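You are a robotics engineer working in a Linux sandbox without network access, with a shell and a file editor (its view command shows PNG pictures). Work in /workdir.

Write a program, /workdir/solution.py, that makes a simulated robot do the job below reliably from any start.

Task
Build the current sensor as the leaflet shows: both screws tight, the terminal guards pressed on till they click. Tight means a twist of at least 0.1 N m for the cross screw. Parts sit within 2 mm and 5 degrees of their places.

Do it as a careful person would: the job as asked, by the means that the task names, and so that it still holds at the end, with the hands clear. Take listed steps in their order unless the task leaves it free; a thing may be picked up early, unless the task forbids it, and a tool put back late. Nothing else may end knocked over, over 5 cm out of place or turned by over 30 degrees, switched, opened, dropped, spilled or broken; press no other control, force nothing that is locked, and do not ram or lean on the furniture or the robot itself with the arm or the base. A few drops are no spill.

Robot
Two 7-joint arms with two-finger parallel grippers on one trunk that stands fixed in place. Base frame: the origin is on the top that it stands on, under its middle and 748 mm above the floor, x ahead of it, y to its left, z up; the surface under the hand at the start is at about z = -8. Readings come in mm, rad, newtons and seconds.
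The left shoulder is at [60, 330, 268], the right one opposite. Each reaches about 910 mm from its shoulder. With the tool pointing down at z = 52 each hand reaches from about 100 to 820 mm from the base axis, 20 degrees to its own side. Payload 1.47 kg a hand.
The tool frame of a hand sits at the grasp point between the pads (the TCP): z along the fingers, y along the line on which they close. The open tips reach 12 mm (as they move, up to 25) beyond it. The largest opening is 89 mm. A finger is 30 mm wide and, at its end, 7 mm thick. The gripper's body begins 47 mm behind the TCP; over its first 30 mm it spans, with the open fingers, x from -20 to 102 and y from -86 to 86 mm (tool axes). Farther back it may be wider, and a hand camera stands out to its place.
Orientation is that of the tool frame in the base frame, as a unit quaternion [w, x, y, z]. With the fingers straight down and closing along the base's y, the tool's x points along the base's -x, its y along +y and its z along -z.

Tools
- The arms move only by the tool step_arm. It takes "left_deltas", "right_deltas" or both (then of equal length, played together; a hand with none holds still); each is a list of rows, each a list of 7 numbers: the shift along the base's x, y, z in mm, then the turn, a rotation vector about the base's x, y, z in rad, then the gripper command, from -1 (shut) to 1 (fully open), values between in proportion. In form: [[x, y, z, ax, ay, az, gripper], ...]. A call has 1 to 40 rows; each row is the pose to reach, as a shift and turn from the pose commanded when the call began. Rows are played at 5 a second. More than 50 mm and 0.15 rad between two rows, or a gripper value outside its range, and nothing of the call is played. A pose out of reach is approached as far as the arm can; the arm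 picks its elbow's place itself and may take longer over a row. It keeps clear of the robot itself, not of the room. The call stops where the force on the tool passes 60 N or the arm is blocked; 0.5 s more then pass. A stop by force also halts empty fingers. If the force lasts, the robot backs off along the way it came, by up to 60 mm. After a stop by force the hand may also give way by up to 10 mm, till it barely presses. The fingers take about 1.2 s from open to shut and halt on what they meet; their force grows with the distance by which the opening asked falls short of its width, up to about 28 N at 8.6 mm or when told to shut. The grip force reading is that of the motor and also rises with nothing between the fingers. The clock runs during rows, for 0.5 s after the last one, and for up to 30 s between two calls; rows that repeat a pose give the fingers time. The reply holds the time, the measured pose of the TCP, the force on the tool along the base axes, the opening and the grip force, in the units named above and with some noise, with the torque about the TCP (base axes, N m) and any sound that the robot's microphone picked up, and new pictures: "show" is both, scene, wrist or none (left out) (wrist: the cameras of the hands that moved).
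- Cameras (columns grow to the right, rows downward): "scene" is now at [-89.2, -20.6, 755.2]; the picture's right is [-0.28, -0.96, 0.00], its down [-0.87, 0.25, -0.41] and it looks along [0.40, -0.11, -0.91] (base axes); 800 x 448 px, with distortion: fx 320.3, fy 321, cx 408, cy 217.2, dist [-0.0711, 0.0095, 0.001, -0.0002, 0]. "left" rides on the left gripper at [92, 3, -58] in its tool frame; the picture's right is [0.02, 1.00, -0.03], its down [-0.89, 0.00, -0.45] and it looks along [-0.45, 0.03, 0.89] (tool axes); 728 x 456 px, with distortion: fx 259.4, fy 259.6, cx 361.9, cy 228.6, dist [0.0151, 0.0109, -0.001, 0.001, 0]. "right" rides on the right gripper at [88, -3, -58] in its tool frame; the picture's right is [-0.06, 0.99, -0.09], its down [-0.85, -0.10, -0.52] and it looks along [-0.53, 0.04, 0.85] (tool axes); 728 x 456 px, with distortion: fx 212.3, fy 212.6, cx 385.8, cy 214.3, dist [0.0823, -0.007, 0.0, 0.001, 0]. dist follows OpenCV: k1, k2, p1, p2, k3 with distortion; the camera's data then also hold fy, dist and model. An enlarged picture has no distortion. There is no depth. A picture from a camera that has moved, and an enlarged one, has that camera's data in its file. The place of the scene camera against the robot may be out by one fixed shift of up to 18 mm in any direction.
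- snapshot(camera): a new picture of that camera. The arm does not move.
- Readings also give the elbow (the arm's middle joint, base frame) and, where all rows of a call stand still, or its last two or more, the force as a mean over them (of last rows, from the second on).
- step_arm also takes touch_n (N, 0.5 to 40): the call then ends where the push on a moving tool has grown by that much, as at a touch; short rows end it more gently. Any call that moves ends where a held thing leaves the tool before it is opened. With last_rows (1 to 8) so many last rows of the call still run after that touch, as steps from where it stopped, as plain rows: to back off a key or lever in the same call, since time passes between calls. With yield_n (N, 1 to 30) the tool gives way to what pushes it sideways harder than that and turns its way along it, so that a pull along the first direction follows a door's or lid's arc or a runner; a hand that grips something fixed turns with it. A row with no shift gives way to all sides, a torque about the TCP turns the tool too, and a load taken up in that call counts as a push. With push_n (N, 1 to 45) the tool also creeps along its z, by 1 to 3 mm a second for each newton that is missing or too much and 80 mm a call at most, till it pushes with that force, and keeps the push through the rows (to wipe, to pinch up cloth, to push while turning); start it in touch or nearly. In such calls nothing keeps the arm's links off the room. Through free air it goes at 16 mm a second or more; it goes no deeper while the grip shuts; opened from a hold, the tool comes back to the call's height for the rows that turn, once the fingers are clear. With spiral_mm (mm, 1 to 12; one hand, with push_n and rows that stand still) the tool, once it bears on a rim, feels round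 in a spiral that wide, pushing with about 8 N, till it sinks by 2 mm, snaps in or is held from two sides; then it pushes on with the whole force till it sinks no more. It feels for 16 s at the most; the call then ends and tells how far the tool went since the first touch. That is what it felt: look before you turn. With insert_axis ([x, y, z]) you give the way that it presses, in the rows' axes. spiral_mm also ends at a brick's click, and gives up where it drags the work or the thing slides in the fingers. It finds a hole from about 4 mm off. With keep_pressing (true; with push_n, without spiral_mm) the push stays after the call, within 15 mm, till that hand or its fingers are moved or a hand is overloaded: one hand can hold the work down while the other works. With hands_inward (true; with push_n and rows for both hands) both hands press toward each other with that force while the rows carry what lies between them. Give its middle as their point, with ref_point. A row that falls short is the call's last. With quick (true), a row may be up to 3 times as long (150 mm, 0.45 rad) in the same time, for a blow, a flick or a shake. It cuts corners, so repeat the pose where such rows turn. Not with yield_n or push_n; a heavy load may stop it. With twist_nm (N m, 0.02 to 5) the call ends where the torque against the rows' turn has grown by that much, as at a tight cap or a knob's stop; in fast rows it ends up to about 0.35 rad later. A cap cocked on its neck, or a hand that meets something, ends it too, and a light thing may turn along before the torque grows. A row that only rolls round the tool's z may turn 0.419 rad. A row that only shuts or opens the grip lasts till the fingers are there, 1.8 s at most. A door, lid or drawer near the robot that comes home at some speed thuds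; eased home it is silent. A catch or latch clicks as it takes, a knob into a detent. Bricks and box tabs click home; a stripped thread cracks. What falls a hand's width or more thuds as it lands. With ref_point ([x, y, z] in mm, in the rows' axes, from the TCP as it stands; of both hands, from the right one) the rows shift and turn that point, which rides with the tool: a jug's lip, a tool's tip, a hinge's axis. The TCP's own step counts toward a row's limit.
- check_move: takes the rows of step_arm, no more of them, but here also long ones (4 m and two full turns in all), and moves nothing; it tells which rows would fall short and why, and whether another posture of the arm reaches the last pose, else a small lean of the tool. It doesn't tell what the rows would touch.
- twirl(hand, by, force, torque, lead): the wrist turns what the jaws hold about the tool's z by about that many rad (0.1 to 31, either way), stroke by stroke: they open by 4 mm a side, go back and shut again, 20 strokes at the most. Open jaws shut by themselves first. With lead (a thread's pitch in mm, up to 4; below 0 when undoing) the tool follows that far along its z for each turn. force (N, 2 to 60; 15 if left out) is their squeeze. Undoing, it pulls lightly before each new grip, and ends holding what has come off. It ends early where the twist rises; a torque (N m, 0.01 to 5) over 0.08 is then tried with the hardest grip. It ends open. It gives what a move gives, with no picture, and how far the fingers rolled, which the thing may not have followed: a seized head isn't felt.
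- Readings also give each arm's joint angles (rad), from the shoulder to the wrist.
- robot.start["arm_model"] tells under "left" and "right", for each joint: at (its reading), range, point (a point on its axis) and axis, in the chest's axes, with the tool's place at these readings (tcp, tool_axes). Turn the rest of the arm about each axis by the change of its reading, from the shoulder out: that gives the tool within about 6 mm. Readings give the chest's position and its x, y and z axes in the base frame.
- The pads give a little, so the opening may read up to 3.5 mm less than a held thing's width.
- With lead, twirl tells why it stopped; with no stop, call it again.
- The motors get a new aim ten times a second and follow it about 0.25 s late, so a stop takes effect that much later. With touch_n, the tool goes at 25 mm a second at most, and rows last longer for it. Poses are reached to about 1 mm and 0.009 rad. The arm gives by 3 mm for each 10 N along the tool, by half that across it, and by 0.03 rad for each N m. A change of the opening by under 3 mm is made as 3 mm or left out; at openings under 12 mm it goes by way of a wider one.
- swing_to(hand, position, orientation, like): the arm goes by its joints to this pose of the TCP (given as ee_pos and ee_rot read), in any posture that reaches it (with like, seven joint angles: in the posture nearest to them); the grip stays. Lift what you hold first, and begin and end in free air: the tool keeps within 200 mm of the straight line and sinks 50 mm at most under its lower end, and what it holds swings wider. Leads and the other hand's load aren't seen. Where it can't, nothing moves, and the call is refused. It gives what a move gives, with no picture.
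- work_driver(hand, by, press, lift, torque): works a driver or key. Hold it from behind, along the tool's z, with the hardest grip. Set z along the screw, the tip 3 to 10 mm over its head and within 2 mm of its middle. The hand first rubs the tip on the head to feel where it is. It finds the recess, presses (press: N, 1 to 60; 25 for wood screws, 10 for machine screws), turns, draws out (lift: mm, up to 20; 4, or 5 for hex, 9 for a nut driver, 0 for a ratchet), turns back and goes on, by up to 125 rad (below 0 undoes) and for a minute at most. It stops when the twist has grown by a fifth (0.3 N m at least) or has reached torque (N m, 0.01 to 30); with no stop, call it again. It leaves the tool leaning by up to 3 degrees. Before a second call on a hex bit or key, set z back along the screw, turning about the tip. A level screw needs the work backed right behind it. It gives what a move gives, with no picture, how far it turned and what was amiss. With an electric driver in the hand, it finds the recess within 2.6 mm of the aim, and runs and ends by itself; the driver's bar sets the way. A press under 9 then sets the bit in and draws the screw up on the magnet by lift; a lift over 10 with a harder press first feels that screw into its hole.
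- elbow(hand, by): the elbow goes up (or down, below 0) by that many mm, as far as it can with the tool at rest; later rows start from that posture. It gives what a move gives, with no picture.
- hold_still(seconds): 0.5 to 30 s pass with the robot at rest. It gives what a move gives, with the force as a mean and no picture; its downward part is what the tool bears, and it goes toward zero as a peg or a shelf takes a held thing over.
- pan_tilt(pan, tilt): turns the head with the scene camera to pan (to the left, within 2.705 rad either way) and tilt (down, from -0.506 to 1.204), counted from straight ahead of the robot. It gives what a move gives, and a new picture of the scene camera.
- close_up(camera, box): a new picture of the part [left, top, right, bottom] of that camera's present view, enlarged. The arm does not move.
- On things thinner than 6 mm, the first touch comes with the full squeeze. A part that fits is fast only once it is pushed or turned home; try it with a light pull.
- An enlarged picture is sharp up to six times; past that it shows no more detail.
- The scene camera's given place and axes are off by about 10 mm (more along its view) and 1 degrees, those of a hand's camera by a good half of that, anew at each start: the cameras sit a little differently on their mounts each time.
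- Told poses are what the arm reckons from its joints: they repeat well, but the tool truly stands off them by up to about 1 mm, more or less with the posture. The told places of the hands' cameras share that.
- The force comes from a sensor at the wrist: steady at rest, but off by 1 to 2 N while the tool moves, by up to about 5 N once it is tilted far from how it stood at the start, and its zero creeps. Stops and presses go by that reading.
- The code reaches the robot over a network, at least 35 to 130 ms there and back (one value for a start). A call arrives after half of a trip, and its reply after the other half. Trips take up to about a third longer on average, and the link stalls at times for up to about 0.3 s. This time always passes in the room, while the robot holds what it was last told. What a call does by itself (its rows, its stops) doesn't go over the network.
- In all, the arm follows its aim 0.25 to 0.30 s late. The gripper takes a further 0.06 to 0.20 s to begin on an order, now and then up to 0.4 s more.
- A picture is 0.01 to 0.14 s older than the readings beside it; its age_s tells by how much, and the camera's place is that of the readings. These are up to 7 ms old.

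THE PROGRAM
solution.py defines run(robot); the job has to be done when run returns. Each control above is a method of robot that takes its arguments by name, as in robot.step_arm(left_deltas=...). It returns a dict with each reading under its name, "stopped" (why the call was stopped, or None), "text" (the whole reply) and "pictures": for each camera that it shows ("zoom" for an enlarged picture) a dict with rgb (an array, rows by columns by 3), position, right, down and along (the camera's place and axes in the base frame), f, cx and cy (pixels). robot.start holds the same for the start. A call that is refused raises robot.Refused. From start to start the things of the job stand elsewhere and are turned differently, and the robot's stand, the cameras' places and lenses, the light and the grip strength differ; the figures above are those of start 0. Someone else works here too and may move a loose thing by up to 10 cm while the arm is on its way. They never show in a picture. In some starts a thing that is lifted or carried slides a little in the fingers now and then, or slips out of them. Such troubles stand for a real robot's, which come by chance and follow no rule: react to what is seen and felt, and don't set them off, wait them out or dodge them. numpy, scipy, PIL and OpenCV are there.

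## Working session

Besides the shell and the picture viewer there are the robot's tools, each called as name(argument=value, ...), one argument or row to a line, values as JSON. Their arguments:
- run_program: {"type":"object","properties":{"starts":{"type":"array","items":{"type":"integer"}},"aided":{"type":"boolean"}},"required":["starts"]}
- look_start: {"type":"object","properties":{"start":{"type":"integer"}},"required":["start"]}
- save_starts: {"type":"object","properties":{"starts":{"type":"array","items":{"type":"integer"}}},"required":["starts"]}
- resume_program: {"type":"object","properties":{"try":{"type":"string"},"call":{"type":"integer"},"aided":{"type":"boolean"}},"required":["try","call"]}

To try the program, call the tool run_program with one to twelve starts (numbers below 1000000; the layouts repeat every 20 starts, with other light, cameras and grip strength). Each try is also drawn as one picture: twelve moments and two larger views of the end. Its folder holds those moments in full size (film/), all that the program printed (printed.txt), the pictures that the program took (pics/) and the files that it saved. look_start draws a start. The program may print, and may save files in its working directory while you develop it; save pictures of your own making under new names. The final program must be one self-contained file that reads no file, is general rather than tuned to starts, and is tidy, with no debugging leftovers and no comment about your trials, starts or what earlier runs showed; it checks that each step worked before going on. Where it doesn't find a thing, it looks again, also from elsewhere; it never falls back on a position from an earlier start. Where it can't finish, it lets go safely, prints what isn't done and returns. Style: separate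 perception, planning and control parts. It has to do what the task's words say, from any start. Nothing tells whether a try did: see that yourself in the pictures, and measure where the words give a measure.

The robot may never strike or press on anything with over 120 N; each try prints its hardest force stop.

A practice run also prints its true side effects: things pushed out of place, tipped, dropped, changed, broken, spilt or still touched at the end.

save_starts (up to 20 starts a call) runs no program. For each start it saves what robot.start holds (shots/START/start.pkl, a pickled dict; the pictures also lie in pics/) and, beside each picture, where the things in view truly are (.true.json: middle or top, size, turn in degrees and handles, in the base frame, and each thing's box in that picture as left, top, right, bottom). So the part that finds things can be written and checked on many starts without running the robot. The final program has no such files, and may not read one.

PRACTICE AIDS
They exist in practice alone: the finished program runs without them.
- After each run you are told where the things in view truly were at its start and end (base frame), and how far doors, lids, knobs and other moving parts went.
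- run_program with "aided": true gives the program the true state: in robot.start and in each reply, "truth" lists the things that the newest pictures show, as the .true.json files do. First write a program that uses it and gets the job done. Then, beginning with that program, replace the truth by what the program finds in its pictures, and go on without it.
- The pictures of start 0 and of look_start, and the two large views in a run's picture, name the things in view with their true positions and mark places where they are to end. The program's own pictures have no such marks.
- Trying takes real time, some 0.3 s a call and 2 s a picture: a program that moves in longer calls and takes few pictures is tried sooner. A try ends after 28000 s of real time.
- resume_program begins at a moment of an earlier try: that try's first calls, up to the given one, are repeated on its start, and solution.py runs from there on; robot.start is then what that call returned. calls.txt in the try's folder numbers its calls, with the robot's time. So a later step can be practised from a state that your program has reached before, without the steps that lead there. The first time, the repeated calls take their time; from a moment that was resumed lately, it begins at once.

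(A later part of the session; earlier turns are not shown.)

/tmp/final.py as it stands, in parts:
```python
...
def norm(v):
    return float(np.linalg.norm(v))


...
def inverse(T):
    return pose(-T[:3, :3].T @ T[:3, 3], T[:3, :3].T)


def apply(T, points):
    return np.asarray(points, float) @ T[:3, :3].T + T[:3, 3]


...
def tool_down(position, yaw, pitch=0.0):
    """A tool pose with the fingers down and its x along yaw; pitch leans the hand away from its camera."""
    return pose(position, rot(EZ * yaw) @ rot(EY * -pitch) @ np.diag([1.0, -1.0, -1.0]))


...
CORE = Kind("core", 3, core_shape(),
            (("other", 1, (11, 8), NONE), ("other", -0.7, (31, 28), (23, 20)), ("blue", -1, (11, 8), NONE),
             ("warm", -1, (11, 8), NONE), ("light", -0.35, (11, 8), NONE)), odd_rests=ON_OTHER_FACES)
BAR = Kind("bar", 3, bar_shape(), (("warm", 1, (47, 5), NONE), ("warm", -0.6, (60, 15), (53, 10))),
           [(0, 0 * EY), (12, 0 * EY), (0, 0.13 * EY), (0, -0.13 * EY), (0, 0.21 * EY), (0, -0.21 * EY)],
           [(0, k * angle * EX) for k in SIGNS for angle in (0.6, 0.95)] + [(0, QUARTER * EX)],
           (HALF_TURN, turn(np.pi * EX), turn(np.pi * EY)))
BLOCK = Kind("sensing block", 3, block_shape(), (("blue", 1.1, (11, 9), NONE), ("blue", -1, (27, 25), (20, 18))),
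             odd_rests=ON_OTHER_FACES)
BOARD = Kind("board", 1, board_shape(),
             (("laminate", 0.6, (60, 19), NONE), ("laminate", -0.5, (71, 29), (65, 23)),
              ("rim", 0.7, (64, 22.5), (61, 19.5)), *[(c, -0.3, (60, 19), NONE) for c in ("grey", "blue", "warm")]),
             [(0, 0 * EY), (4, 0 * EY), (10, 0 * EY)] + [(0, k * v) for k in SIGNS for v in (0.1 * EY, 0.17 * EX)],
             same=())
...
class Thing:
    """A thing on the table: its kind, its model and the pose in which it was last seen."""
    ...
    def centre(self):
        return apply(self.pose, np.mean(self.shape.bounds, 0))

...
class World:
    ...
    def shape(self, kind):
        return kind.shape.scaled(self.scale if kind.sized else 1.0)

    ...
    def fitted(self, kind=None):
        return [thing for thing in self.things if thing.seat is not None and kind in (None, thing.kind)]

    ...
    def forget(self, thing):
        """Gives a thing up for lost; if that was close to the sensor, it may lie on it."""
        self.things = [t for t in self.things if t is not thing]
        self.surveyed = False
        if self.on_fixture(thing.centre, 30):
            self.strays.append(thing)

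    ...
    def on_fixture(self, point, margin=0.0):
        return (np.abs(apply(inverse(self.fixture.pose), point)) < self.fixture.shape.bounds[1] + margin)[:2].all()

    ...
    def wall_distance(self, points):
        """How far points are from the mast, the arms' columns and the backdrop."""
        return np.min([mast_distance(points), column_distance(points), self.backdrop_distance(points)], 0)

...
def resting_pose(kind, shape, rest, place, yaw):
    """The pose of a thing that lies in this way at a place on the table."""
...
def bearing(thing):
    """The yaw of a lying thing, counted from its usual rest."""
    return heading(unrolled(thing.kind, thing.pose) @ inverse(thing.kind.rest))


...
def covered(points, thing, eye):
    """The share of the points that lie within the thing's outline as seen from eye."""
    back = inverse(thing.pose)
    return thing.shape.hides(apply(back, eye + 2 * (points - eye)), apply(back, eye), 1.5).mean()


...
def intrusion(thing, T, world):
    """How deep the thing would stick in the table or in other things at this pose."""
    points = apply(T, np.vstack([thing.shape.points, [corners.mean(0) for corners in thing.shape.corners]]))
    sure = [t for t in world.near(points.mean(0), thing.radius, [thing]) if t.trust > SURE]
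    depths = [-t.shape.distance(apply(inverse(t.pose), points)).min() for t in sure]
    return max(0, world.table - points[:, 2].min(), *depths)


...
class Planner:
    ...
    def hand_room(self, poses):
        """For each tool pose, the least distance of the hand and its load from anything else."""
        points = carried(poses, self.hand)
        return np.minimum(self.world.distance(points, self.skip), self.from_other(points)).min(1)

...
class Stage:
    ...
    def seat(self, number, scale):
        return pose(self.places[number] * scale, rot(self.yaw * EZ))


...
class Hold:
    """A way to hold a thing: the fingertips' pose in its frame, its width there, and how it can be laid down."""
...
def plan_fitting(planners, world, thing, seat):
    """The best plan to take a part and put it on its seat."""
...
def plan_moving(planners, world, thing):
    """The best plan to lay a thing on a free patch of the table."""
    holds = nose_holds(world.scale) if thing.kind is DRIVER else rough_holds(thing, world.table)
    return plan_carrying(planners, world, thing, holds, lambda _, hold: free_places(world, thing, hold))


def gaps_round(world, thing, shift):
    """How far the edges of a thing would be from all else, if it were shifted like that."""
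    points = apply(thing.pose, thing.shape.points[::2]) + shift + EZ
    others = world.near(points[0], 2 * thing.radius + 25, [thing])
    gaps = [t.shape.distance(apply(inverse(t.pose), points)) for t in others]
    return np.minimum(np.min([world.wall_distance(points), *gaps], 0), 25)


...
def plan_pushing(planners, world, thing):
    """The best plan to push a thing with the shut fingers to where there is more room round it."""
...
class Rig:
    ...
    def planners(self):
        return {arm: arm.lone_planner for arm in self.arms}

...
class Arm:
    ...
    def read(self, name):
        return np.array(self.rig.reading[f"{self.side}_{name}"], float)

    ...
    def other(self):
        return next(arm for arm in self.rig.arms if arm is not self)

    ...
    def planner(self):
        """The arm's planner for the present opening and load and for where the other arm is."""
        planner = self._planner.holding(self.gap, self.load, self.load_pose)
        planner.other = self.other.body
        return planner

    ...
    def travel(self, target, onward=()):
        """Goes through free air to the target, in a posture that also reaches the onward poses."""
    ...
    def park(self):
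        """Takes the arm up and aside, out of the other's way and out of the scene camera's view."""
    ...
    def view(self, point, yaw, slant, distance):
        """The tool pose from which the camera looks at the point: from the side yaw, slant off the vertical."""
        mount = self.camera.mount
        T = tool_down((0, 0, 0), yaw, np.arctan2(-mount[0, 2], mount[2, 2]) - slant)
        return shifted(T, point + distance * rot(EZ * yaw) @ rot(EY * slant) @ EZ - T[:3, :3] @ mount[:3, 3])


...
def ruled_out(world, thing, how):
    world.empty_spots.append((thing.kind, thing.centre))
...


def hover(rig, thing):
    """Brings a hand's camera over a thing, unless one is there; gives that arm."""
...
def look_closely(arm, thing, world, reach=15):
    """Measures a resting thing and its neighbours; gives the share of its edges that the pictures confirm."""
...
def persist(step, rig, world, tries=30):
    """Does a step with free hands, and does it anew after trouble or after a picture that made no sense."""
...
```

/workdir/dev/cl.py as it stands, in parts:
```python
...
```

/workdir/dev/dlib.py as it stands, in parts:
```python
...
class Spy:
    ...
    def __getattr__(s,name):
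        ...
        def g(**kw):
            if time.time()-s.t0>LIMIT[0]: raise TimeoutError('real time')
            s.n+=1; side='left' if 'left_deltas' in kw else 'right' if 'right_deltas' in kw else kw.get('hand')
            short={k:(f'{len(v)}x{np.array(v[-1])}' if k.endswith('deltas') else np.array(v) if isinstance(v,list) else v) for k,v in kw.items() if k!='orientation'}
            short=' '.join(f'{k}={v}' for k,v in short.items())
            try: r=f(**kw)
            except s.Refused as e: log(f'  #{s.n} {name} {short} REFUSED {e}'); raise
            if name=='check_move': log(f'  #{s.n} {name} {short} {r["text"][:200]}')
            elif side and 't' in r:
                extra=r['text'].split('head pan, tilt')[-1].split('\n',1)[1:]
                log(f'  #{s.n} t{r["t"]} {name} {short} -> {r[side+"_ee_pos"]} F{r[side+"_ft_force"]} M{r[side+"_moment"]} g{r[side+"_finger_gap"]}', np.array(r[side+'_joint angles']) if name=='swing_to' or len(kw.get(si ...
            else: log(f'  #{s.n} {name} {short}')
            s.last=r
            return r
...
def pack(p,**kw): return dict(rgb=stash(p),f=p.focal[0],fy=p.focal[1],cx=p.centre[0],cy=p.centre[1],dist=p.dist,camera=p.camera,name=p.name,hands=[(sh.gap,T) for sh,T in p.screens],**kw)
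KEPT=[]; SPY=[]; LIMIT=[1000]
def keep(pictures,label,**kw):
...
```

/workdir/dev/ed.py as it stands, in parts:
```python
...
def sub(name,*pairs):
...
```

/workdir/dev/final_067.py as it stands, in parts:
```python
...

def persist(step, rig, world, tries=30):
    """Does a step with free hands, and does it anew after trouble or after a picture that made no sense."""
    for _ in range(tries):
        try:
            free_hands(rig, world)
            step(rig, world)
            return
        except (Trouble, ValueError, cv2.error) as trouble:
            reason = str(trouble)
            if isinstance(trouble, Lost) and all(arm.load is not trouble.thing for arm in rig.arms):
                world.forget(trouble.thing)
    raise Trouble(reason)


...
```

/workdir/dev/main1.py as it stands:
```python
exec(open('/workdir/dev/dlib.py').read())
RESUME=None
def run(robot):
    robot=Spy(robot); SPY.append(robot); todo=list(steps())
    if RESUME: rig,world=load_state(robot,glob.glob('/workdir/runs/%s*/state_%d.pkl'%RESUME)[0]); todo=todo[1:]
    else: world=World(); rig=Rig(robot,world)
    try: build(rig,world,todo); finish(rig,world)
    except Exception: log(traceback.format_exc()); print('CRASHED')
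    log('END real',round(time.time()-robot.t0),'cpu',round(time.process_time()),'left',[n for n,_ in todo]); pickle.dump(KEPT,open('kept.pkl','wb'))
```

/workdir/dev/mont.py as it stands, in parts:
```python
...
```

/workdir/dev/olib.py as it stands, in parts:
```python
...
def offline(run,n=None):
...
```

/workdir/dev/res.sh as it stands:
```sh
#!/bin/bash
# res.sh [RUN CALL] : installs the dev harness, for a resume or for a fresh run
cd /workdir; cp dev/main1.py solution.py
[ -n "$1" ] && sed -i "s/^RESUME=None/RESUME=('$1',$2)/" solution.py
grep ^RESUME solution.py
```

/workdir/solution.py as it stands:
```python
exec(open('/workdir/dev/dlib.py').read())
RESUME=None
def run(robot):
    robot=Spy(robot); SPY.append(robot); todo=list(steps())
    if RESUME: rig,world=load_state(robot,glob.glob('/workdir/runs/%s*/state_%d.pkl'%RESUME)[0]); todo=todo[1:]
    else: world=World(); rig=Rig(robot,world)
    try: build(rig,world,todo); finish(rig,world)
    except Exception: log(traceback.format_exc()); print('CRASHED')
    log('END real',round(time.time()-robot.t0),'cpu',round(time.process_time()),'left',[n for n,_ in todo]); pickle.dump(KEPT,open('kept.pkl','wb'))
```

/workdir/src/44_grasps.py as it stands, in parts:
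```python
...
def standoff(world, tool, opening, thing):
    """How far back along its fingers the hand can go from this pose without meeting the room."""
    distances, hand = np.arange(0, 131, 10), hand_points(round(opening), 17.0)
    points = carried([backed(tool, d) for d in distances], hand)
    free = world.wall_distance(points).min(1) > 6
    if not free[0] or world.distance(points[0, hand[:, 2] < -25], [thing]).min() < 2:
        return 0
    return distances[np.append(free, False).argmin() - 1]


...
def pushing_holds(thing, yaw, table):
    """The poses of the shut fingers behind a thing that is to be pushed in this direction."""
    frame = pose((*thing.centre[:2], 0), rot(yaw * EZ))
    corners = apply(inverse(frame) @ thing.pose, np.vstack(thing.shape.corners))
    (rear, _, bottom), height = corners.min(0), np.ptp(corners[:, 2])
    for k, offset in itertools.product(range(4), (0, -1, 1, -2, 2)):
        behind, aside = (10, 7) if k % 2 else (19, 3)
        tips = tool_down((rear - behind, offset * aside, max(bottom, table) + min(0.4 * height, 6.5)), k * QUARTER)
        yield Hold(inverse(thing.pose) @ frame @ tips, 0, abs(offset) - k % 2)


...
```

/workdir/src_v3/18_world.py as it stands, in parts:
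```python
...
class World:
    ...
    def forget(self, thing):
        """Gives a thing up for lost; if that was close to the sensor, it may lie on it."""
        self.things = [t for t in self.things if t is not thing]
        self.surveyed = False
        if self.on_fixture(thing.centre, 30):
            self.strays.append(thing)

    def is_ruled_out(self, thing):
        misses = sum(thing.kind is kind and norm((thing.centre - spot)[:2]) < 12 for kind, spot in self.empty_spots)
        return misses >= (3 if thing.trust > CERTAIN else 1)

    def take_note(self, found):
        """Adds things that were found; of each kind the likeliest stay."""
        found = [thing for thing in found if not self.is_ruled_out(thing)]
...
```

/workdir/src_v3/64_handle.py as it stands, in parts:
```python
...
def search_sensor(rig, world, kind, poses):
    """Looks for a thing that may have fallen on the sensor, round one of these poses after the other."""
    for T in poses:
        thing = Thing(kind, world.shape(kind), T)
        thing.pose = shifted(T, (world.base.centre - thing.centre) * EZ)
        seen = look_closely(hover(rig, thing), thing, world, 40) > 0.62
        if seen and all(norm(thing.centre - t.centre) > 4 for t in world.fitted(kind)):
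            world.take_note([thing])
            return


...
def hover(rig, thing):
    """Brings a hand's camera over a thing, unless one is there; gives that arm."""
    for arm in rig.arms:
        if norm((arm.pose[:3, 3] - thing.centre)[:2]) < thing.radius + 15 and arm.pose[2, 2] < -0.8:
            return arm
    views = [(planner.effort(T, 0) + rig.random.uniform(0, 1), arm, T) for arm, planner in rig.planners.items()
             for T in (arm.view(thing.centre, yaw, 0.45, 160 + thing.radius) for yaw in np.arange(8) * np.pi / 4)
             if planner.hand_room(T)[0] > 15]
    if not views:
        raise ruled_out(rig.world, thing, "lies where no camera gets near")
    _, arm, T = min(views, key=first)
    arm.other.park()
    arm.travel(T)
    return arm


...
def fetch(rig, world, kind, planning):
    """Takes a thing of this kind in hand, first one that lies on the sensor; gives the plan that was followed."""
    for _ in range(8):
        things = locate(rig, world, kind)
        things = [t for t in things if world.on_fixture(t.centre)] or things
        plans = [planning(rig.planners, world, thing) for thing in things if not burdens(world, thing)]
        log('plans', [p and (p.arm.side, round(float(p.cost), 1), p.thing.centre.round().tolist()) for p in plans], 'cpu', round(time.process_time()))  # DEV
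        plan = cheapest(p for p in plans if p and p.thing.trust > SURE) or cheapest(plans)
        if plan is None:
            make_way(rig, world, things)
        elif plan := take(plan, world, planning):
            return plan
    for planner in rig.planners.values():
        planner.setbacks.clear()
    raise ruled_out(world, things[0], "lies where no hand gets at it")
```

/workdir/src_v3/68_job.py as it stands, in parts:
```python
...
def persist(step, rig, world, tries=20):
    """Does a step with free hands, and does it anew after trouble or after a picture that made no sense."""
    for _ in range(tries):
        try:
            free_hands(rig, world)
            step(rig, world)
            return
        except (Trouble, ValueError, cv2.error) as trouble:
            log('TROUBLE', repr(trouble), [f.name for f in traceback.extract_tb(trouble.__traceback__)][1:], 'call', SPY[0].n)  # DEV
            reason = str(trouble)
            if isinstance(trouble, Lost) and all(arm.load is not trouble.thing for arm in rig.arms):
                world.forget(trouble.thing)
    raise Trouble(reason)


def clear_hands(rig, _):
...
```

```bash
cd /workdir && cp -r src src_v4 && cat dev/ed.py && cat > /tmp/e.py <<'E'
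from ed import *
sub('64_handle','''        seen = look_closely(hover(rig, thing), thing, world, 40) > 0.62
        if seen and all(norm(thing.centre - t.centre) > 4 for t in world.fitted(kind)):
''','''        seen = look_closely(hover(rig, thing), thing, world, 40) > 0.62 and intrusion(thing, thing.pose, world) < 1.8
        if seen and all(norm(thing.centre - t.centre) > 4 for t in world.fitted(kind)):
''',
'''    views = [(planner.effort(T, 0) + rig.random.uniform(0, 1), arm, T) for arm, planner in rig.planners.items()
             for T in (arm.view(thing.centre, yaw, 0.45, 160 + thing.radius) for yaw in np.arange(8) * np.pi / 4)
             if planner.hand_room(T)[0] > 15]
    if not views:
        raise ruled_out(rig.world, thing, "lies where no camera gets near")
    _, arm, T = min(views, key=first)
    arm.other.park()
    arm.travel(T)
    return arm
''','''    for slant in (0.45, 0.75, 1.0):
        views = [(planner.effort(T, 0) + rig.random.uniform(0, 1), arm, T) for arm, planner in rig.planners.items()
                 for T in (arm.view(thing.centre, yaw, slant, 160 + thing.radius) for yaw in np.arange(8) * np.pi / 4)
                 if planner.hand_room(T)[0] > 15]
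        effort, arm, T = min(views, key=first, default=(np.inf, None, None))
        if effort < np.inf:
            arm.other.park()
            arm.travel(T)
            return arm
    raise ruled_out(rig.world, thing, "lies where no camera gets near")
''')
E
cd dev && PYTHONPATH=. python3 /tmp/e.py; cd ..; ls runs/069_start626/state*; grep -n "=====" runs/069_start626/log.txt | head -4; grep -h "fall short" runs/0[56]*/log.txt | sed 's/.*fall short//' | sed 's/[0-9.-]\+/N/g' | cut -c1-170 | sort | uniq -c | sort -rn | head
```

```text
import glob
def sub(name,*pairs):
    p=glob.glob(f'/workdir/src/{name}*')[0] if '/' not in name else name; s=open(p).read()
    for a,b in zip(pairs[::2],pairs[1::2]):
        assert s.count(a)==1,(s.count(a),a); s=s.replace(a,b)
    open(p,'w').write(s)
def cut(name,a,b,new=''):
    p=glob.glob(f'/workdir/src/{name}*')[0] if '/' not in name else name; s=open(p).read()
    i=s.index(a); j=s.index(b,i+1) if b else len(s); open(p,'w').write(s[:i]+new+s[j:])
runs/069_start626/state_137.pkl
runs/069_start626/state_206.pkl
runs/069_start626/state_252.pkl
runs/069_start626/state_279.pkl
runs/069_start626/state_346.pkl
runs/069_start626/state_391.pkl
runs/069_start626/state_434.pkl
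runs/069_start626/state_476.pkl
runs/069_start626/state_518.pkl
runs/069_start626/state_561.pkl
runs/069_start626/state_604.pkl
runs/069_start626/state_645.pkl
runs/069_start626/state_72.pkl
77:===== core call 72 real 75
179:===== core call 137 real 162
272:===== core call 206 real 223
334:===== bar call 252 real 281
     25 : row N (row N: the arm would meet the robot's body; short by N mm and N rad; another posture of the arm reaches the last pose)
     13 : row N, N (row N: the arm would meet the robot's body; short by N mm and N rad; another posture of the arm reaches the last pose)
      8 : row N, N, N, N, N, N, N, N, N, N (row N: the arm would meet the robot's body; short by N mm and N rad; another posture of the arm reaches the last pose)
      7 : row N (row N: the arm would meet the robot's body; short by N mm and N rad; no clear posture reaches the last pose from here; it does with the tool turned by [N, 
      6 : row N, N, N, N, N, N, N, N, N, N, N, N, N, N, N, N, N, N, N, N, N, N, N, N, N, N, N, N (row N: the arm would meet the other arm; short by N mm and N
      4 : row N, N, N, N, N (row N: the arm would meet the robot's body; short by N mm and N rad; another posture of the arm reaches the last pose)
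      4 : row N, N, N, N (row N: the arm would meet the robot's body; short by N mm and N rad; another posture of the arm reaches the last pose)
      4 : row N, N, N, N (row N: the arm would meet the other arm; short by N mm and N rad; another posture of the arm reaches the last pose)
      3 : row N, N, N, N, N, N, N, N, N, N, N, N (row N: the arm would meet the robot's body; short by N mm and N rad; another posture of the arm reaches the last pose)
      3 : row N, N, N, N, N, N, N, N, N (row N: the arm would meet the other arm; short by N mm and N rad; another posture of the arm reaches the last pose)
```

```bash
cd /workdir && cat > /tmp/e.py <<'E'
from ed import *
sub('18_world','''            self.strays.append(thing)
''','''            self.strays.append(thing)
            self.doubt_parts()

    def doubt_parts(self):
        """The parts that sit loosely in the base may get knocked; they must be confirmed before they are covered."""
        for thing in self.fitted():
            thing.secured &= thing.kind not in (CORE, BAR, BLOCK, BOARD)
''')
sub('64_handle','''        things = [t for t in things if world.on_fixture(t.centre)] or things
''','''        if on_sensor := [t for t in things if world.on_fixture(t.centre)]:
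            things = on_sensor
            world.doubt_parts()
''')
sub('68_job','''def persist(step, rig, world, tries=30):
    """Does a step with free hands, and does it anew after trouble or after a picture that made no sense."""
    for _ in range(tries):
''','''def persist(step, rig, world, tries=30, seconds=5400):
    """Does a step with free hands, and does it anew after trouble or after a picture that made no sense."""
    deadline = rig.reading["t"] + seconds
    for _ in range(tries):
''','''                world.forget(trouble.thing)
''','''                world.forget(trouble.thing)
        if rig.reading["t"] > deadline:
            break
''')
E
cd dev && PYTHONPATH=. python3 /tmp/e.py; cd ..; python3 dev/build.py; bash dev/res.sh 069_start626 206; sed -i "s/todo=todo\[1:\]/todo=todo[1:4]; world.surveyed=False; rig.arms[0].opening=rig.arms[0].gap/" solution.py; sed -i 's/LIMIT=\[1000\]/LIMIT=[500]/' dev/dlib.py; sed -i 's/r\["text"\]\[:200\]/r["text"][:400]/' dev/dlib.py
```

```text
undefined [] unused [] []
3302 lines; long: 0
RESUME=('069_start626',206)
```

resume_program(
  try="068_start626",
  call=232,
)

```text
start 626: the program ran to its end; ended at 447 s after 130 calls; force stops 0; side effects: none; picture: runs/070_start626/film.png
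truly, at the start (base frame, mm): steel core middle [237.0, 307.0, 8.0], turned -156.0 degrees; copper bar middle [288.0, 406.0, -2.0], turned -123.0 degrees; sensing block middle [434.0, 545.0, 3.0], turned 150.0 degrees; steel core middle [277.0, 196.0, 8.0], turned -108.0 degrees; copper bar middle [473.0, 445.0, 6.0], turned -95.0 degrees; sensing block middle [229.0, 66.0, 3.0], turned -94.0 degrees; steel core middle [172.0, 195.0, 8.0], turned -93.0 degrees; copper bar middle [409.0, 394.0, 10.0], turned -101.0 degrees; sensing block middle [276.0, 512.0, 3.0], turned 139.0 degrees; long circuit board middle [308.0, -123.0, 6.0], turned 132.0 degrees; sensor hood middle [531.0, -106.0, 7.0], turned -165.0 degrees; terminal guard middle [111.0, 113.0, 3.0], turned 16.0 degrees; cross screw middle [110.0, 168.0, 0.0], turned 154.0 degrees; terminal guard middle [117.0, -80.0, 3.0], turned 152.0 degrees; capacitor middle [571.0, 500.0, 18.0], turned -104.0 degrees; current sensor base middle [356.0, 180.0, 23.0], turned -88.0 degrees
truly, at the end (base frame, mm): steel core middle [355.0, 223.0, 21.0], turned -89.0 degrees; copper bar middle [288.0, 406.0, -2.0], turned -123.0 degrees; sensing block middle [434.0, 545.0, 3.0], turned 150.0 degrees; steel core middle [356.0, 180.0, 21.0], turned -88.0 degrees; copper bar middle [473.0, 445.0, 6.0], turned -95.0 degrees; sensing block middle [229.0, 66.0, 3.0], turned -94.0 degrees; steel core middle [358.0, 138.0, 21.0], turned -88.0 degrees; copper bar middle [409.0, 394.0, 10.0], turned -101.0 degrees; sensing block middle [276.0, 512.0, 3.0], turned 139.0 degrees; long circuit board middle [308.0, -123.0, 6.0], turned 132.0 degrees; sensor hood middle [531.0, -106.0, 7.0], turned -165.0 degrees; terminal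 guard middle [111.0, 113.0, 3.0], turned 16.0 degrees; cross screw middle [110.0, 168.0, 0.0], turned 154.0 degrees; terminal guard middle [117.0, -80.0, 3.0], turned 152.0 degrees; current sensor base middle [356.0, 180.0, 23.0], turned -88.0 degrees; capacitor middle [571.0, 500.0, 18.0], turned -104.0 degrees
The current sensor is built.
```

```bash
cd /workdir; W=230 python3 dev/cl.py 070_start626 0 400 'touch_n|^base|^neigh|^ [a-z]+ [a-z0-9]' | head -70
```

```text
 #207 hold_still seconds=0.5
===== core call 207 real 1
 #208 swing_to hand=left position=[387.8 79.51 240.83] like=[0.92 -0.23 -0.82 2.64 1.44 1.22 0.08] -> [387.1, 79.3, 241.1] F[-0.2, 0.2, -0.2] g38.3 [0.87 -0.23 -0.77 2.64 1.45 1.23 0.07] 
 #209 swing_to hand=left position=[375.14 88.3 503.43] like=[1.3 -0.99 -0.78 2.42 0.88 0.77 0.36] -> [375.1, 87.4, 503.0] F[-0.3, 0.3, -0.4] g38.3 [0.99 -0.77 -0.65 2.39 1.15 1.02 0.19] 
 #210 swing_to hand=left position=[310 410 320.] like=[0.92 -1.13 -0.65 2.35 -0.6 1.79 0.46] -> [310.3, 409.6, 320.3] F[0.2, -0.5, -0.3] g38.3 [0.85 -1.08 -0.64 2.35 -0.56 1.75 0.41] 
survey 
 bar rack 0.77 [419 413 3.] 0 
 board rack 0.87 [339 -47 2.] 0 
 screw holder 0.94 [236 176 3.] 0 
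 screwdriver 0.66 [476 100 11.] 90 
 hood 0.93 [533 -108 8.] 0 
 board 0.81 [302 -123 18.] 1 
 terminal guard 0.79 [110 113 3.] 0 
 terminal guard 0.72 [116 -81 3.] 0 
 bar 0.97 [288 407 -1.] 0 
 bar 0.92 [410 394 10.] 0 
 bar 0.65 [477 442 11.] 3 
 sensing block 0.87 [277 513 4.] 0 
 sensing block 0.85 [229 66 4.] 0 
 sensing block 0.82 [436 547 4.] 0 
 core 0.77 [144 285 8.] 0 
 screw 0.63 [109 166 1.] 76 
 screw 0.44 [541 -7 1.] 76
plans [None] cpu 16
make way core [144.06 285.12 8.07] 7.767114182758539
 #232 left 2x[0 0 0 0 0 0 -0.13] -> [310.3, 409.6, 320.2] F[0.2, -0.7, -0.4] g38.3 
 #233 check_move left 23x[-75 -430 -295 0.01 0.5 -0.04 -0.13] left hand would fall short: row 13 (row 13: the arm would meet the robot's body; short by 26.0 mm and 0.0 rad; another posture of the arm reaches the last pose)
 #234 check_move left 33x[-75 -430 -295 0.01 0.5 -0.04 -0.13] left hand would fall short: row 23 (row 23: the arm would meet the robot's body; short by 26.0 mm and 0.0 rad; another posture of the arm reaches the last pose)
 #235 swing_to hand=left position=[192.84 283.29 261.] like=[0.83 -0.87 -0.47 2.56 -0.1 1.84 0.55] -> [192.8, 283.0, 260.9] F[0.0, -0.6, -0.4] g38.3 [0.86 -0.87 -0.48 2.56 -0.11 1.84 0.57] 
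 #236 check_move left 18x[43 -304 -236 0 0 0 -0.13] left hand would fall short: row 8 (row 8: the arm would meet the robot's body; short by 25.0 mm and 0.0 rad; another posture of the arm reaches the last pose)
 #237 left 6x[0 0 150 0 0 0 -0.13] -> [192.5, 282.9, 411.1] F[0.2, -0.6, -0.5] g38.3 [0.9 -0.75 -0.4 2.07 0.01 2.2 0.62] 
 #238 swing_to hand=left position=[192.84 283.29 261.] like=[0.98 -0.93 -0.57 2.55 -0.15 1.85 0.66] -> [192.7, 283.5, 261.2] F[0.0, -0.7, -0.2] g38.3 [0.92 -0.9 -0.53 2.55 -0.12 1.84 0.61] 
 #239 check_move left 18x[43 -304 -236 0 0 0 -0.13] left hand would fall short: row 8 (row 8: the arm would meet the robot's body; short by 25.0 mm and 0.0 rad; another posture of the arm reaches the last pose)
 #240 left 6x[0 0 150 0 0 0 -0.13] -> [192.6, 283.0, 411.0] F[0.3, -0.6, -0.4] g38.3 [0.97 -0.78 -0.43 2.07 0.01 2.2 0.68] 
 #241 swing_to hand=left position=[192.84 283.29 261.] like=[1.04 -0.96 -0.6 2.55 -0.17 1.86 0.71] -> [193.3, 283.0, 261.0] F[0.0, -0.7, 0.0] g38.3 [0.97 -0.92 -0.56 2.55 -0.14 1.85 0.65] 
 #242 check_move left 18x[42 -304 -236 0 0 0 -0.13] left hand would fall short: row 8 (row 8: the arm would meet the robot's body; short by 28.0 mm and 0.0 rad; another posture of the arm reaches the last pose)
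TROUBLE Unreachable('the left arm finds no way to [193 283 86.]') ['fit_part', 'fetch', 'make_way', 'take', 'seize', 'travel'] call 242
===== core call 242 real 56
plans [None] cpu 22
make way core [144.06 285.12 8.07] 8.478045775821245
 #243 left 6x[0 0 150 0 0 0 -0.13] -> [192.9, 282.9, 411.3] F[0.0, -0.6, -0.2] g38.3 [1.03 -0.8 -0.46 2.07 0 2.2 0.73] 
 #244 swing_to hand=left position=[310 410 320.] like=[0.92 -1.13 -0.65 2.35 -0.6 1.79 0.46] -> [310.3, 409.4, 319.5] F[0.1, -0.6, -0.2] g38.3 [0.89 -1.11 -0.65 2.35 -0.58 1.77 0.44] 
 #245 right 2x[0 0 0 0 0 0 -0.43] -> [309.9, -409.8, 319.8] F[0.5, 0.2, 0.0] g24.8 
 #247 right 20x[-168 631 -230 0.4 0.39 -1.57 -0.43] -> [141.8, 220.7, 89.5] F[-0.1, 0.2, -0.1] g24.8 [1.41 0.31 0.07 2.31 0.45 0.03 2.62] 
 #250 right 1x[-45 2 5 0 0 0 -0.43] -> [97.6, 223.1, 95.2] F[-0.6, 0.3, -0.3] g24.8 
 #253 right 2x[89 -4 0 0 0 0 -0.43] -> [185.3, 219.9, 94.6] F[0.3, 1.0, -0.4] g24.8 
anyhow (0.82, (2.58), ([145.42, 284.85, -2.96]), 0) (0.82, (2.53), ([145.42, 284.85, -2.96]), 0)
look core 0.82 [145.42 284.85 -2.96] [1.36 -0.27 0.38] 0 views 3
plan right 4.8 hold [0 -8.94 28.14] [0 0.48 -0.88] open 10 to [220 -20 -3.33] [0 0 1.] 8
 #256 right 2x[0 0 0 0 0 0 -0.13] -> [185.7, 219.4, 94.6] F[0.9, 0.5, 0.1] g38.9 
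 #257 check_move right 26x[43 -240 -70 0 0 1.57 -0.13] right hand would fall short: row 16 (row 16: the arm would meet the robot's body; short by 35.0 mm and 0.0 rad; another posture of the arm reaches the last pose)
 #258 check_move right 23x[43 -240 -70 0 0 1.57 -0.13] right hand would fall short: row 18 (row 18: the arm would meet the robot's body; short by 13.0 mm and 0.0 rad; another posture of the arm reaches the last pose)
 #259 right 1x[0 0 25 0 0 0 -0.13] -> [186.2, 218.6, 119.2] F[0.2, 0.7, -0.1] g38.9 
 #260 swing_to hand=right position=[171.12 283.91 80.9] like=[1.15 0.81 0.13 1.33 0.42 1.19 1.08] -> [170.9, 284.3, 80.8] F[-0.3, -0.5, -0.4] g38.9 [1.13 0.81 0.15 1.34 0.4 1.18 1.09] 
 #261 check_move right 13x[58 -305 -56 0 0 0 -0.13] right hand would fall short: row 3 (row 3: the arm would meet the robot's body; short by 37.0 mm and 0.0 rad; another posture of the arm reaches the last pose)
 #262 swing_to hand=right position=[171.12 283.91 80.9] like=[1.13 0.81 0.15 1.34 0.4 1.19 1.09] -> [170.7, 284.3, 80.6] F[-0.2, -0.3, -0.4] g38.9 [1.13 0.81 0.15 1.34 0.4 1.18 1.09] 
 #263 check_move right 13x[58 -305 -56 0 0 0 -0.13] right hand would fall short: row 3 (row 3: the arm would meet the robot's body; short by 35.0 mm and 0.0 rad; another posture of the arm reaches the last pose)
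 #264 swing_to hand=right position=[171.12 283.91 80.9] like=[1.2 0.81 0.04 1.33 0.48 1.21 1.05] -> [171.7, 283.6, 81.2] F[0.2, -0.2, -0.5] g38.9 [1.2 0.8 0.04 1.33 0.48 1.2 1.05] 
 #265 check_move right 13x[57 -304 -56 0 0 0 -0.13] right hand would fall short: row 3 (row 3: the arm would meet the robot's body; short by 37.0 mm and 0.0 rad; another posture of the arm reaches the last pose)
TROUBLE Unreachable('the right arm finds no way to [171 284 56.]') ['fit_part', 'fetch', 'make_way', 'take', 'seize', 'travel'] call 265
===== core call 265 real 102
plans [None] cpu 44
make way core [145.42 284.85 8.45] 8.47962846517313
 #266 right 2x[0 0 0 0 0 0 -0.43] -> [171.4, 283.6, 80.9] F[0.2, -0.1, -0.6] g24.8 
 #268 right 14x[-28 -63 9 0 0 -1.57 -0.43] -> [143.4, 220.4, 90.2] F[0.2, 0.6, -0.1] g24.8 [1.67 0.32 -0.17 2.27 0.81 0.08 2.34] 
 #271 right 1x[-45 2 5 0 0 0 -0.43] -> [97.9, 222.3, 94.2] F[0.5, 0.8, 0.0] g24.8 
 #274 right 2x[90 -4 1 0 0 0 -0.43] -> [187.1, 219.1, 95.7] F[-0.3, 0.9, 0.4] g24.8 
anyhow (0.78, (2.52), ([145.3 , 284.62, -2.77]), 0) (0.78, (2.47), ([145.3 , 284.62, -2.77]), 0)
look core 0.78 [145.3 284.62 -2.77] [-0.12 -0.23 0.19] 0 views 3
plan right 8.5 hold [-30.39 0 31.68] [0.48 0 -0.88] open 10 to [320 -260 -3.33] [0 0 1.] 12
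```

```bash
cd /workdir && W=230 python3 dev/cl.py 070_start626 277 312 '^base|^neigh|^ [a-z]+ [a-z0-9]' | head -50; grep -h "robot's body" runs/0[56]*/log.txt | wc -l; grep -l "robot's body" runs/0[56]*/log.txt | sed 's/runs.//; s/.log.txt//; s/_start/:/' | tr '\n' ' '; grep -h "Unreachable('the .* finds no way" runs/0[56]*/log.txt | sed 's/.*the \(left\|right\) arm finds no way to/\1/; s/'"'"').*//' | tr -s ' ' | tr '\n' ';'
```

```text
 #278 right 4x[-45 19 -36 0 0 0 -0.43] -> [142.6, 238.0, 59.5] F[0.5, 0.7, 0.2] g24.8 
check 0.88 [0.11 0.52 0.]
 #281 right 1x[1 9 -17 0 0 0 -0.43] touch_n=5.0 -> [143.7, 246.6, 43.3] F[0.3, 0.5, 0.0] g24.8 
 #282 right 1x[1 5 -9 0 0 0 -0.43] touch_n=5.0 -> [144.6, 251.7, 33.7] F[0.2, 1.0, 0.2] g24.8 
 #283 right 1x[0 2 -3 0 0 0 -0.43] touch_n=5.0 -> [145.3, 254.3, 30.4] F[0.4, 0.3, -0.2] g24.8 
 #284 right 1x[-1 0 -1 0 0 0 -0.43] touch_n=5.0 -> [143.8, 254.0, 29.4] F[0.2, 0.4, -0.2] g24.8 
at grasp [0.52 0.77 -0.5]
 #285 right 2x[0 0 0 0 0 0 -1.] -> [143.9, 254.1, 30.7] F[0.1, 0.5, 0.6] g15.2 
 #286 right 4x[0 0 30 0 0 0 -1.] -> [143.9, 253.6, 59.9] F[0.5, 0.4, 0.1] g15.2 
 #288 right 32x[197 -536 -2 0 0 0.8 -1.] -> [340.9, -283.1, 57.6] F[0.0, 0.6, -0.5] g15.2 [0.59 0.01 -0.65 2.59 0.41 0.96 0.44] 
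 #289 right 1x[0 1 -15 0 0 0 -1.] touch_n=3.0 -> [340.7, -281.1, 42.7] F[0.0, 0.7, -0.3] g15.2 
 #290 right 1x[0 -1 -10 0 0 0 -1.] touch_n=3.0 -> [340.8, -282.3, 33.3] F[-0.2, 0.8, -0.3] g15.2 
 #291 right 1x[0 0 -9 0 0 0 -1.] touch_n=3.0 -> [340.9, -282.3, 30.4] F[-0.2, -0.2, 0.4] g15.2 STOP1: TOUCH
laid down core [341.01 -281.96 28.34] [0.11 0.34 -2.06]
 #292 right 2x[0 0 0 0 0 0 -0.43] -> [340.9, -282.2, 30.4] F[-0.4, 0.2, -0.1] g25.1 
 #293 right 3x[12 -12 41 0 0 0 -0.43] -> [352.9, -294.7, 71.4] F[-0.3, 0.5, 0.2] g25.1 
plans [('right', 3.2, [319.0, -260.0, 8.0])] cpu 69
 #295 right 25x[-33 35 31 0.54 -0.56 3.05 -0.43] -> [320.0, -259.2, 102.6] F[0.6, 0.4, -0.2] g25.1 [0.92 -0.64 -0.74 2.88 -0.56 0.85 -1.65] 
 #298 right 1x[32 31 5 0 0 0 -0.43] -> [351.9, -227.2, 107.4] F[0.7, 0.1, -0.3] g25.1 
 #301 right 2x[-64 -63 0 0 0 0 -0.43] -> [287.6, -291.0, 107.0] F[0.1, 0.1, -0.1] g25.1 
anyhow (0.74, (2.52), ([319.25, -260.73, -2.96]), 0) (0.74, (2.47), ([319.25, -260.73, -2.96]), 0)
look core 0.74 [319.25 -260.73 -2.96] [-0.22 -0.78 0.38] 0 views 3
plan right 3.2 hold [0 0 35.98] [0 0 -1.] open 10 to [357.57 136.95 9.18] [0 0 1.] 9
 #305 right 4x[31 30 -39 0 0 -0.02 -0.43] -> [319.5, -261.4, 68.4] F[0.5, 0.6, -0.3] g25.1 
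check 0.93 [0.05 0.01 0.]
 #308 right 1x[0 1 -19 0 0 0 -0.43] touch_n=5.0 -> [318.4, -260.3, 49.3] F[0.3, 0.0, -0.1] g25.1 
 #309 right 1x[1 0 -10 0 0 0 -0.43] touch_n=5.0 -> [319.9, -260.5, 39.2] F[0.5, 0.4, 0.1] g25.1 
 #310 right 1x[-1 0 -4 0 0 0 -0.43] touch_n=5.0 -> [318.8, -260.2, 35.5] F[0.5, 0.1, 0.0] g25.1 
 #311 right 1x[0 -1 -2 0 0 0 -0.43] touch_n=5.0 -> [318.9, -261.3, 33.6] F[0.7, 0.5, 0.0] g25.1 
at grasp [0.4 0.58 -0.58]
 #312 right 2x[0 0 0 0 0 0 -1.] -> [318.8, -261.3, 33.6] F[0.6, 0.4, 0.2] g15.2 
75
050:203 050:206 050:210 050:217 050:218 063:324 063:378 063:409 063:437 066:409 066:600 066:601 066:602 066:603 left [117. 208. 77.];right [129. 208. 77.];right [129. 208. 77.];right [ 1. 171. 88.];right [ 1. 171. 88.];left [ 1. 171. 88.];left [ 1. 171. 88.];right [ 1. 171. 85.];left [ 458. -133. 150.];right [ 173. -278. 105.];left [ 173. -278. 64.];right [ 233. -299. 85.];left [461. -85. 154.];left [459. -86. 153.];right [ 191. -327. 136.];right [ 191. -327. 136.];left [ 175. -250. 116.];right [ 175. -250. 116.];left [ 175. -250. 116.];right [ 190. -319. 53.];right [ 9. 191. 93.];left [170. 77. 118.];right [170. 77. 118.];left [170. 77. 118.];right [ 173. -278. 104.];left [ 174. -278. 64.];right [ 231. -296. 84.];right [ 9. 191. 93.];right [299. 147. 99.];left [297. 236. 84.];right [123. 212. 81.];right [123. 212. 81.];right [ 198. -361. 160.];right [ 198. -361. 160.];right [ 198. -361. 160.];left [123. 232. 98.];left [122. 209. 78.];right [ 8. 190. 93.];left [ 458. -133. 150.];left [459. -86. 153.];
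```

```bash
cd /workdir && rm -rf runs/070*/pics && cat > dev/t52.py <<'E'
# parts next to the columns and the mast: which way out is there?  t52.py seed count
import os; os.environ['OMP_NUM_THREADS']=os.environ['OPENBLAS_NUM_THREADS']='1'
exec(open('/workdir/dev/olib.py').read())
log=lambda *a:None
rig,world=offline('067_start615',80)
world.things=[t for t in world.things if not t.kind or not t.kind.sized]
N={}; t0=time.time()
for seed in range(*map(int,sys.argv[1:3])):
    rng=np.random.default_rng(seed); stage=STAGES[[0,2,5,1,6][seed%5]]; kind=stage.kind
    s=Thing(kind,world.shape(kind),None); world.things.append(s)
    while True:
        xy=(rng.uniform(0,230),rng.uniform(-450,450))
        s.pose=resting_pose(kind,s.shape,kind.rests[0],np.array([*xy,world.table]),rng.uniform(0,7))
        if 0<world.wall_distance(apply(s.pose,s.shape.points)).min()<20 and gaps_round(world,s,0).min()>0 and (xy[0]>100 or abs(xy[1])<300): break
    t=time.time()
    r='fit' if plan_fitting(rig.planners,world,s,stage.seat(1,world.scale)) else 'move' if plan_moving(rig.planners,world,s) else 'push' if (p:=plan_pushing(rig.planners,world,s)) else 'NONE'
    N[kind.name,r]=N.get((kind.name,r),0)+1
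    if r in('NONE','push'): print(seed,r,kind.name,s.centre[:2].round(),round(np.degrees(bearing(s))),'gap',round(world.wall_distance(apply(s.pose,s.shape.points)).min()),'s',round(time.time()-t),flush=True)
    world.things.remove(s)
print(sorted(N.items()),round(time.time()-t0))
E
(timeout 560 python3 dev/t52.py 0 50 > /tmp/a.txt & timeout 560 python3 dev/t52.py 50 100 > /tmp/b.txt; wait); cat /tmp/a.txt /tmp/b.txt
```

```text
0 NONE core [101. 409.] -160 gap 0 s 14
7 NONE screw [144. 357.] -49 gap 0 s 12
11 NONE sensing block [47. 48.] -166 gap 1 s 11
17 NONE screw [  85. -257.] 155 gap 2 s 11
21 push sensing block [ 155. -273.] -90 gap 8 s 10
27 NONE screw [ 143. -290.] 56 gap 0 s 16
32 push screw [37. 65.] 151 gap 19 s 15
47 NONE screw [71.  5.] -125 gap 13 s 14
[(('bar', 'fit'), 8), (('bar', 'move'), 2), (('core', 'NONE'), 1), (('core', 'move'), 9), (('screw', 'NONE'), 4), (('screw', 'fit'), 1), (('screw', 'move'), 4), (('screw', 'push'), 1), (('sensing block', 'NONE'), 1), (('sensing block', 'move'), 8), (('sensing block', 'push'), 1), (('terminal guard', 'fit'), 7), (('terminal guard', 'move'), 3)] 330
57 push screw [ 148. -386.] 101 gap 5 s 12
62 NONE screw [26. 57.] -110 gap 4 s 14
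67 NONE screw [40. 49.] -38 gap 7 s 13
71 NONE sensing block [58. 25.] -55 gap 1 s 14
78 push bar [155. 315.] 100 gap 1 s 14
82 NONE screw [ 47. -33.] -93 gap 2 s 14
83 NONE bar [ 36. -64.] 12 gap 12 s 11
91 push sensing block [ 162. -304.] -69 gap 10 s 10
92 NONE screw [23. 66.] 20 gap 14 s 19
98 push bar [  14. -226.] 14 gap 18 s 6
[(('bar', 'NONE'), 1), (('bar', 'fit'), 7), (('bar', 'push'), 2), (('core', 'fit'), 2), (('core', 'move'), 8), (('screw', 'NONE'), 4), (('screw', 'fit'), 2), (('screw', 'move'), 3), (('screw', 'push'), 1), (('sensing block', 'NONE'), 1), (('sensing block', 'fit'), 3), (('sensing block', 'move'), 5), (('sensing block', 'push'), 1), (('terminal guard', 'fit'), 6), (('terminal guard', 'move'), 4)] 351
```

```bash
cd /workdir && cat > /tmp/e.py <<'E'
from ed import *
sub('44_grasps','''    free = world.wall_distance(points).min(1) > 6
''','''    free = (world.wall_distance(points) > np.where(hand[:, 2] < -25, 6, 2.5)).all(1)
''',
'''    for k, offset in itertools.product(range(4), (0, -1, 1, -2, 2)):
        behind, aside = (10, 7) if k % 2 else (19, 3)
        tips = tool_down((rear - behind, offset * aside, max(bottom, table) + min(0.4 * height, 6.5)), k * QUARTER)
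        yield Hold(inverse(thing.pose) @ frame @ tips, 0, abs(offset) - k % 2)
''','''    level = max(bottom, table) + min(0.4 * height, 6.5)
    for k, offset in itertools.product(range(4), (0, -1, 1, -2, 2)):
        behind, aside, pitches = (10, 7, (0, 0.6, -0.6)) if k % 2 else (19, 3, (0,))
        for pitch in pitches:
            tips = tool_down((rear - behind, offset * aside, level + 8 * abs(pitch)), k * QUARTER, pitch)
            if abs(tips[1, 3] + 12 * np.sign(-tips[2, 0].round(3)) * tips[1, 0]) < 15 - 15 * abs(pitch):
                yield Hold(inverse(thing.pose) @ frame @ tips, 0, abs(offset) - k % 2 + 4 * abs(pitch))
''')
E
cd dev && PYTHONPATH=. python3 /tmp/e.py; cd ..; sed -i 's/for seed in range(\*map(int,sys.argv\[1:3\])):/for seed in map(int,sys.argv[1:]):/; s/if r in(.NONE.,.push.): print/print/' dev/t52.py; (timeout 500 python3 dev/t52.py 0 7 11 17 27 47 > /tmp/a.txt & timeout 500 python3 dev/t52.py 62 67 71 82 83 92 > /tmp/b.txt; wait); cat /tmp/a.txt /tmp/b.txt
```

```text
0 move core [101. 409.] -160 gap 0 s 6
7 NONE screw [144. 357.] -49 gap 0 s 15
11 move sensing block [47. 48.] -166 gap 1 s 2
17 NONE screw [  85. -257.] 155 gap 2 s 14
27 NONE screw [ 143. -290.] 56 gap 0 s 15
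47 NONE screw [71.  5.] -125 gap 13 s 18
[(('core', 'move'), 1), (('screw', 'NONE'), 4), (('sensing block', 'move'), 1)] 71
62 NONE screw [26. 57.] -110 gap 4 s 21
67 NONE screw [40. 49.] -38 gap 7 s 22
71 NONE sensing block [58. 25.] -55 gap 1 s 16
82 NONE screw [ 47. -33.] -93 gap 2 s 17
83 push bar [ 36. -64.] 12 gap 12 s 11
92 NONE screw [23. 66.] 20 gap 14 s 19
[(('bar', 'push'), 1), (('screw', 'NONE'), 4), (('sensing block', 'NONE'), 1)] 106
```

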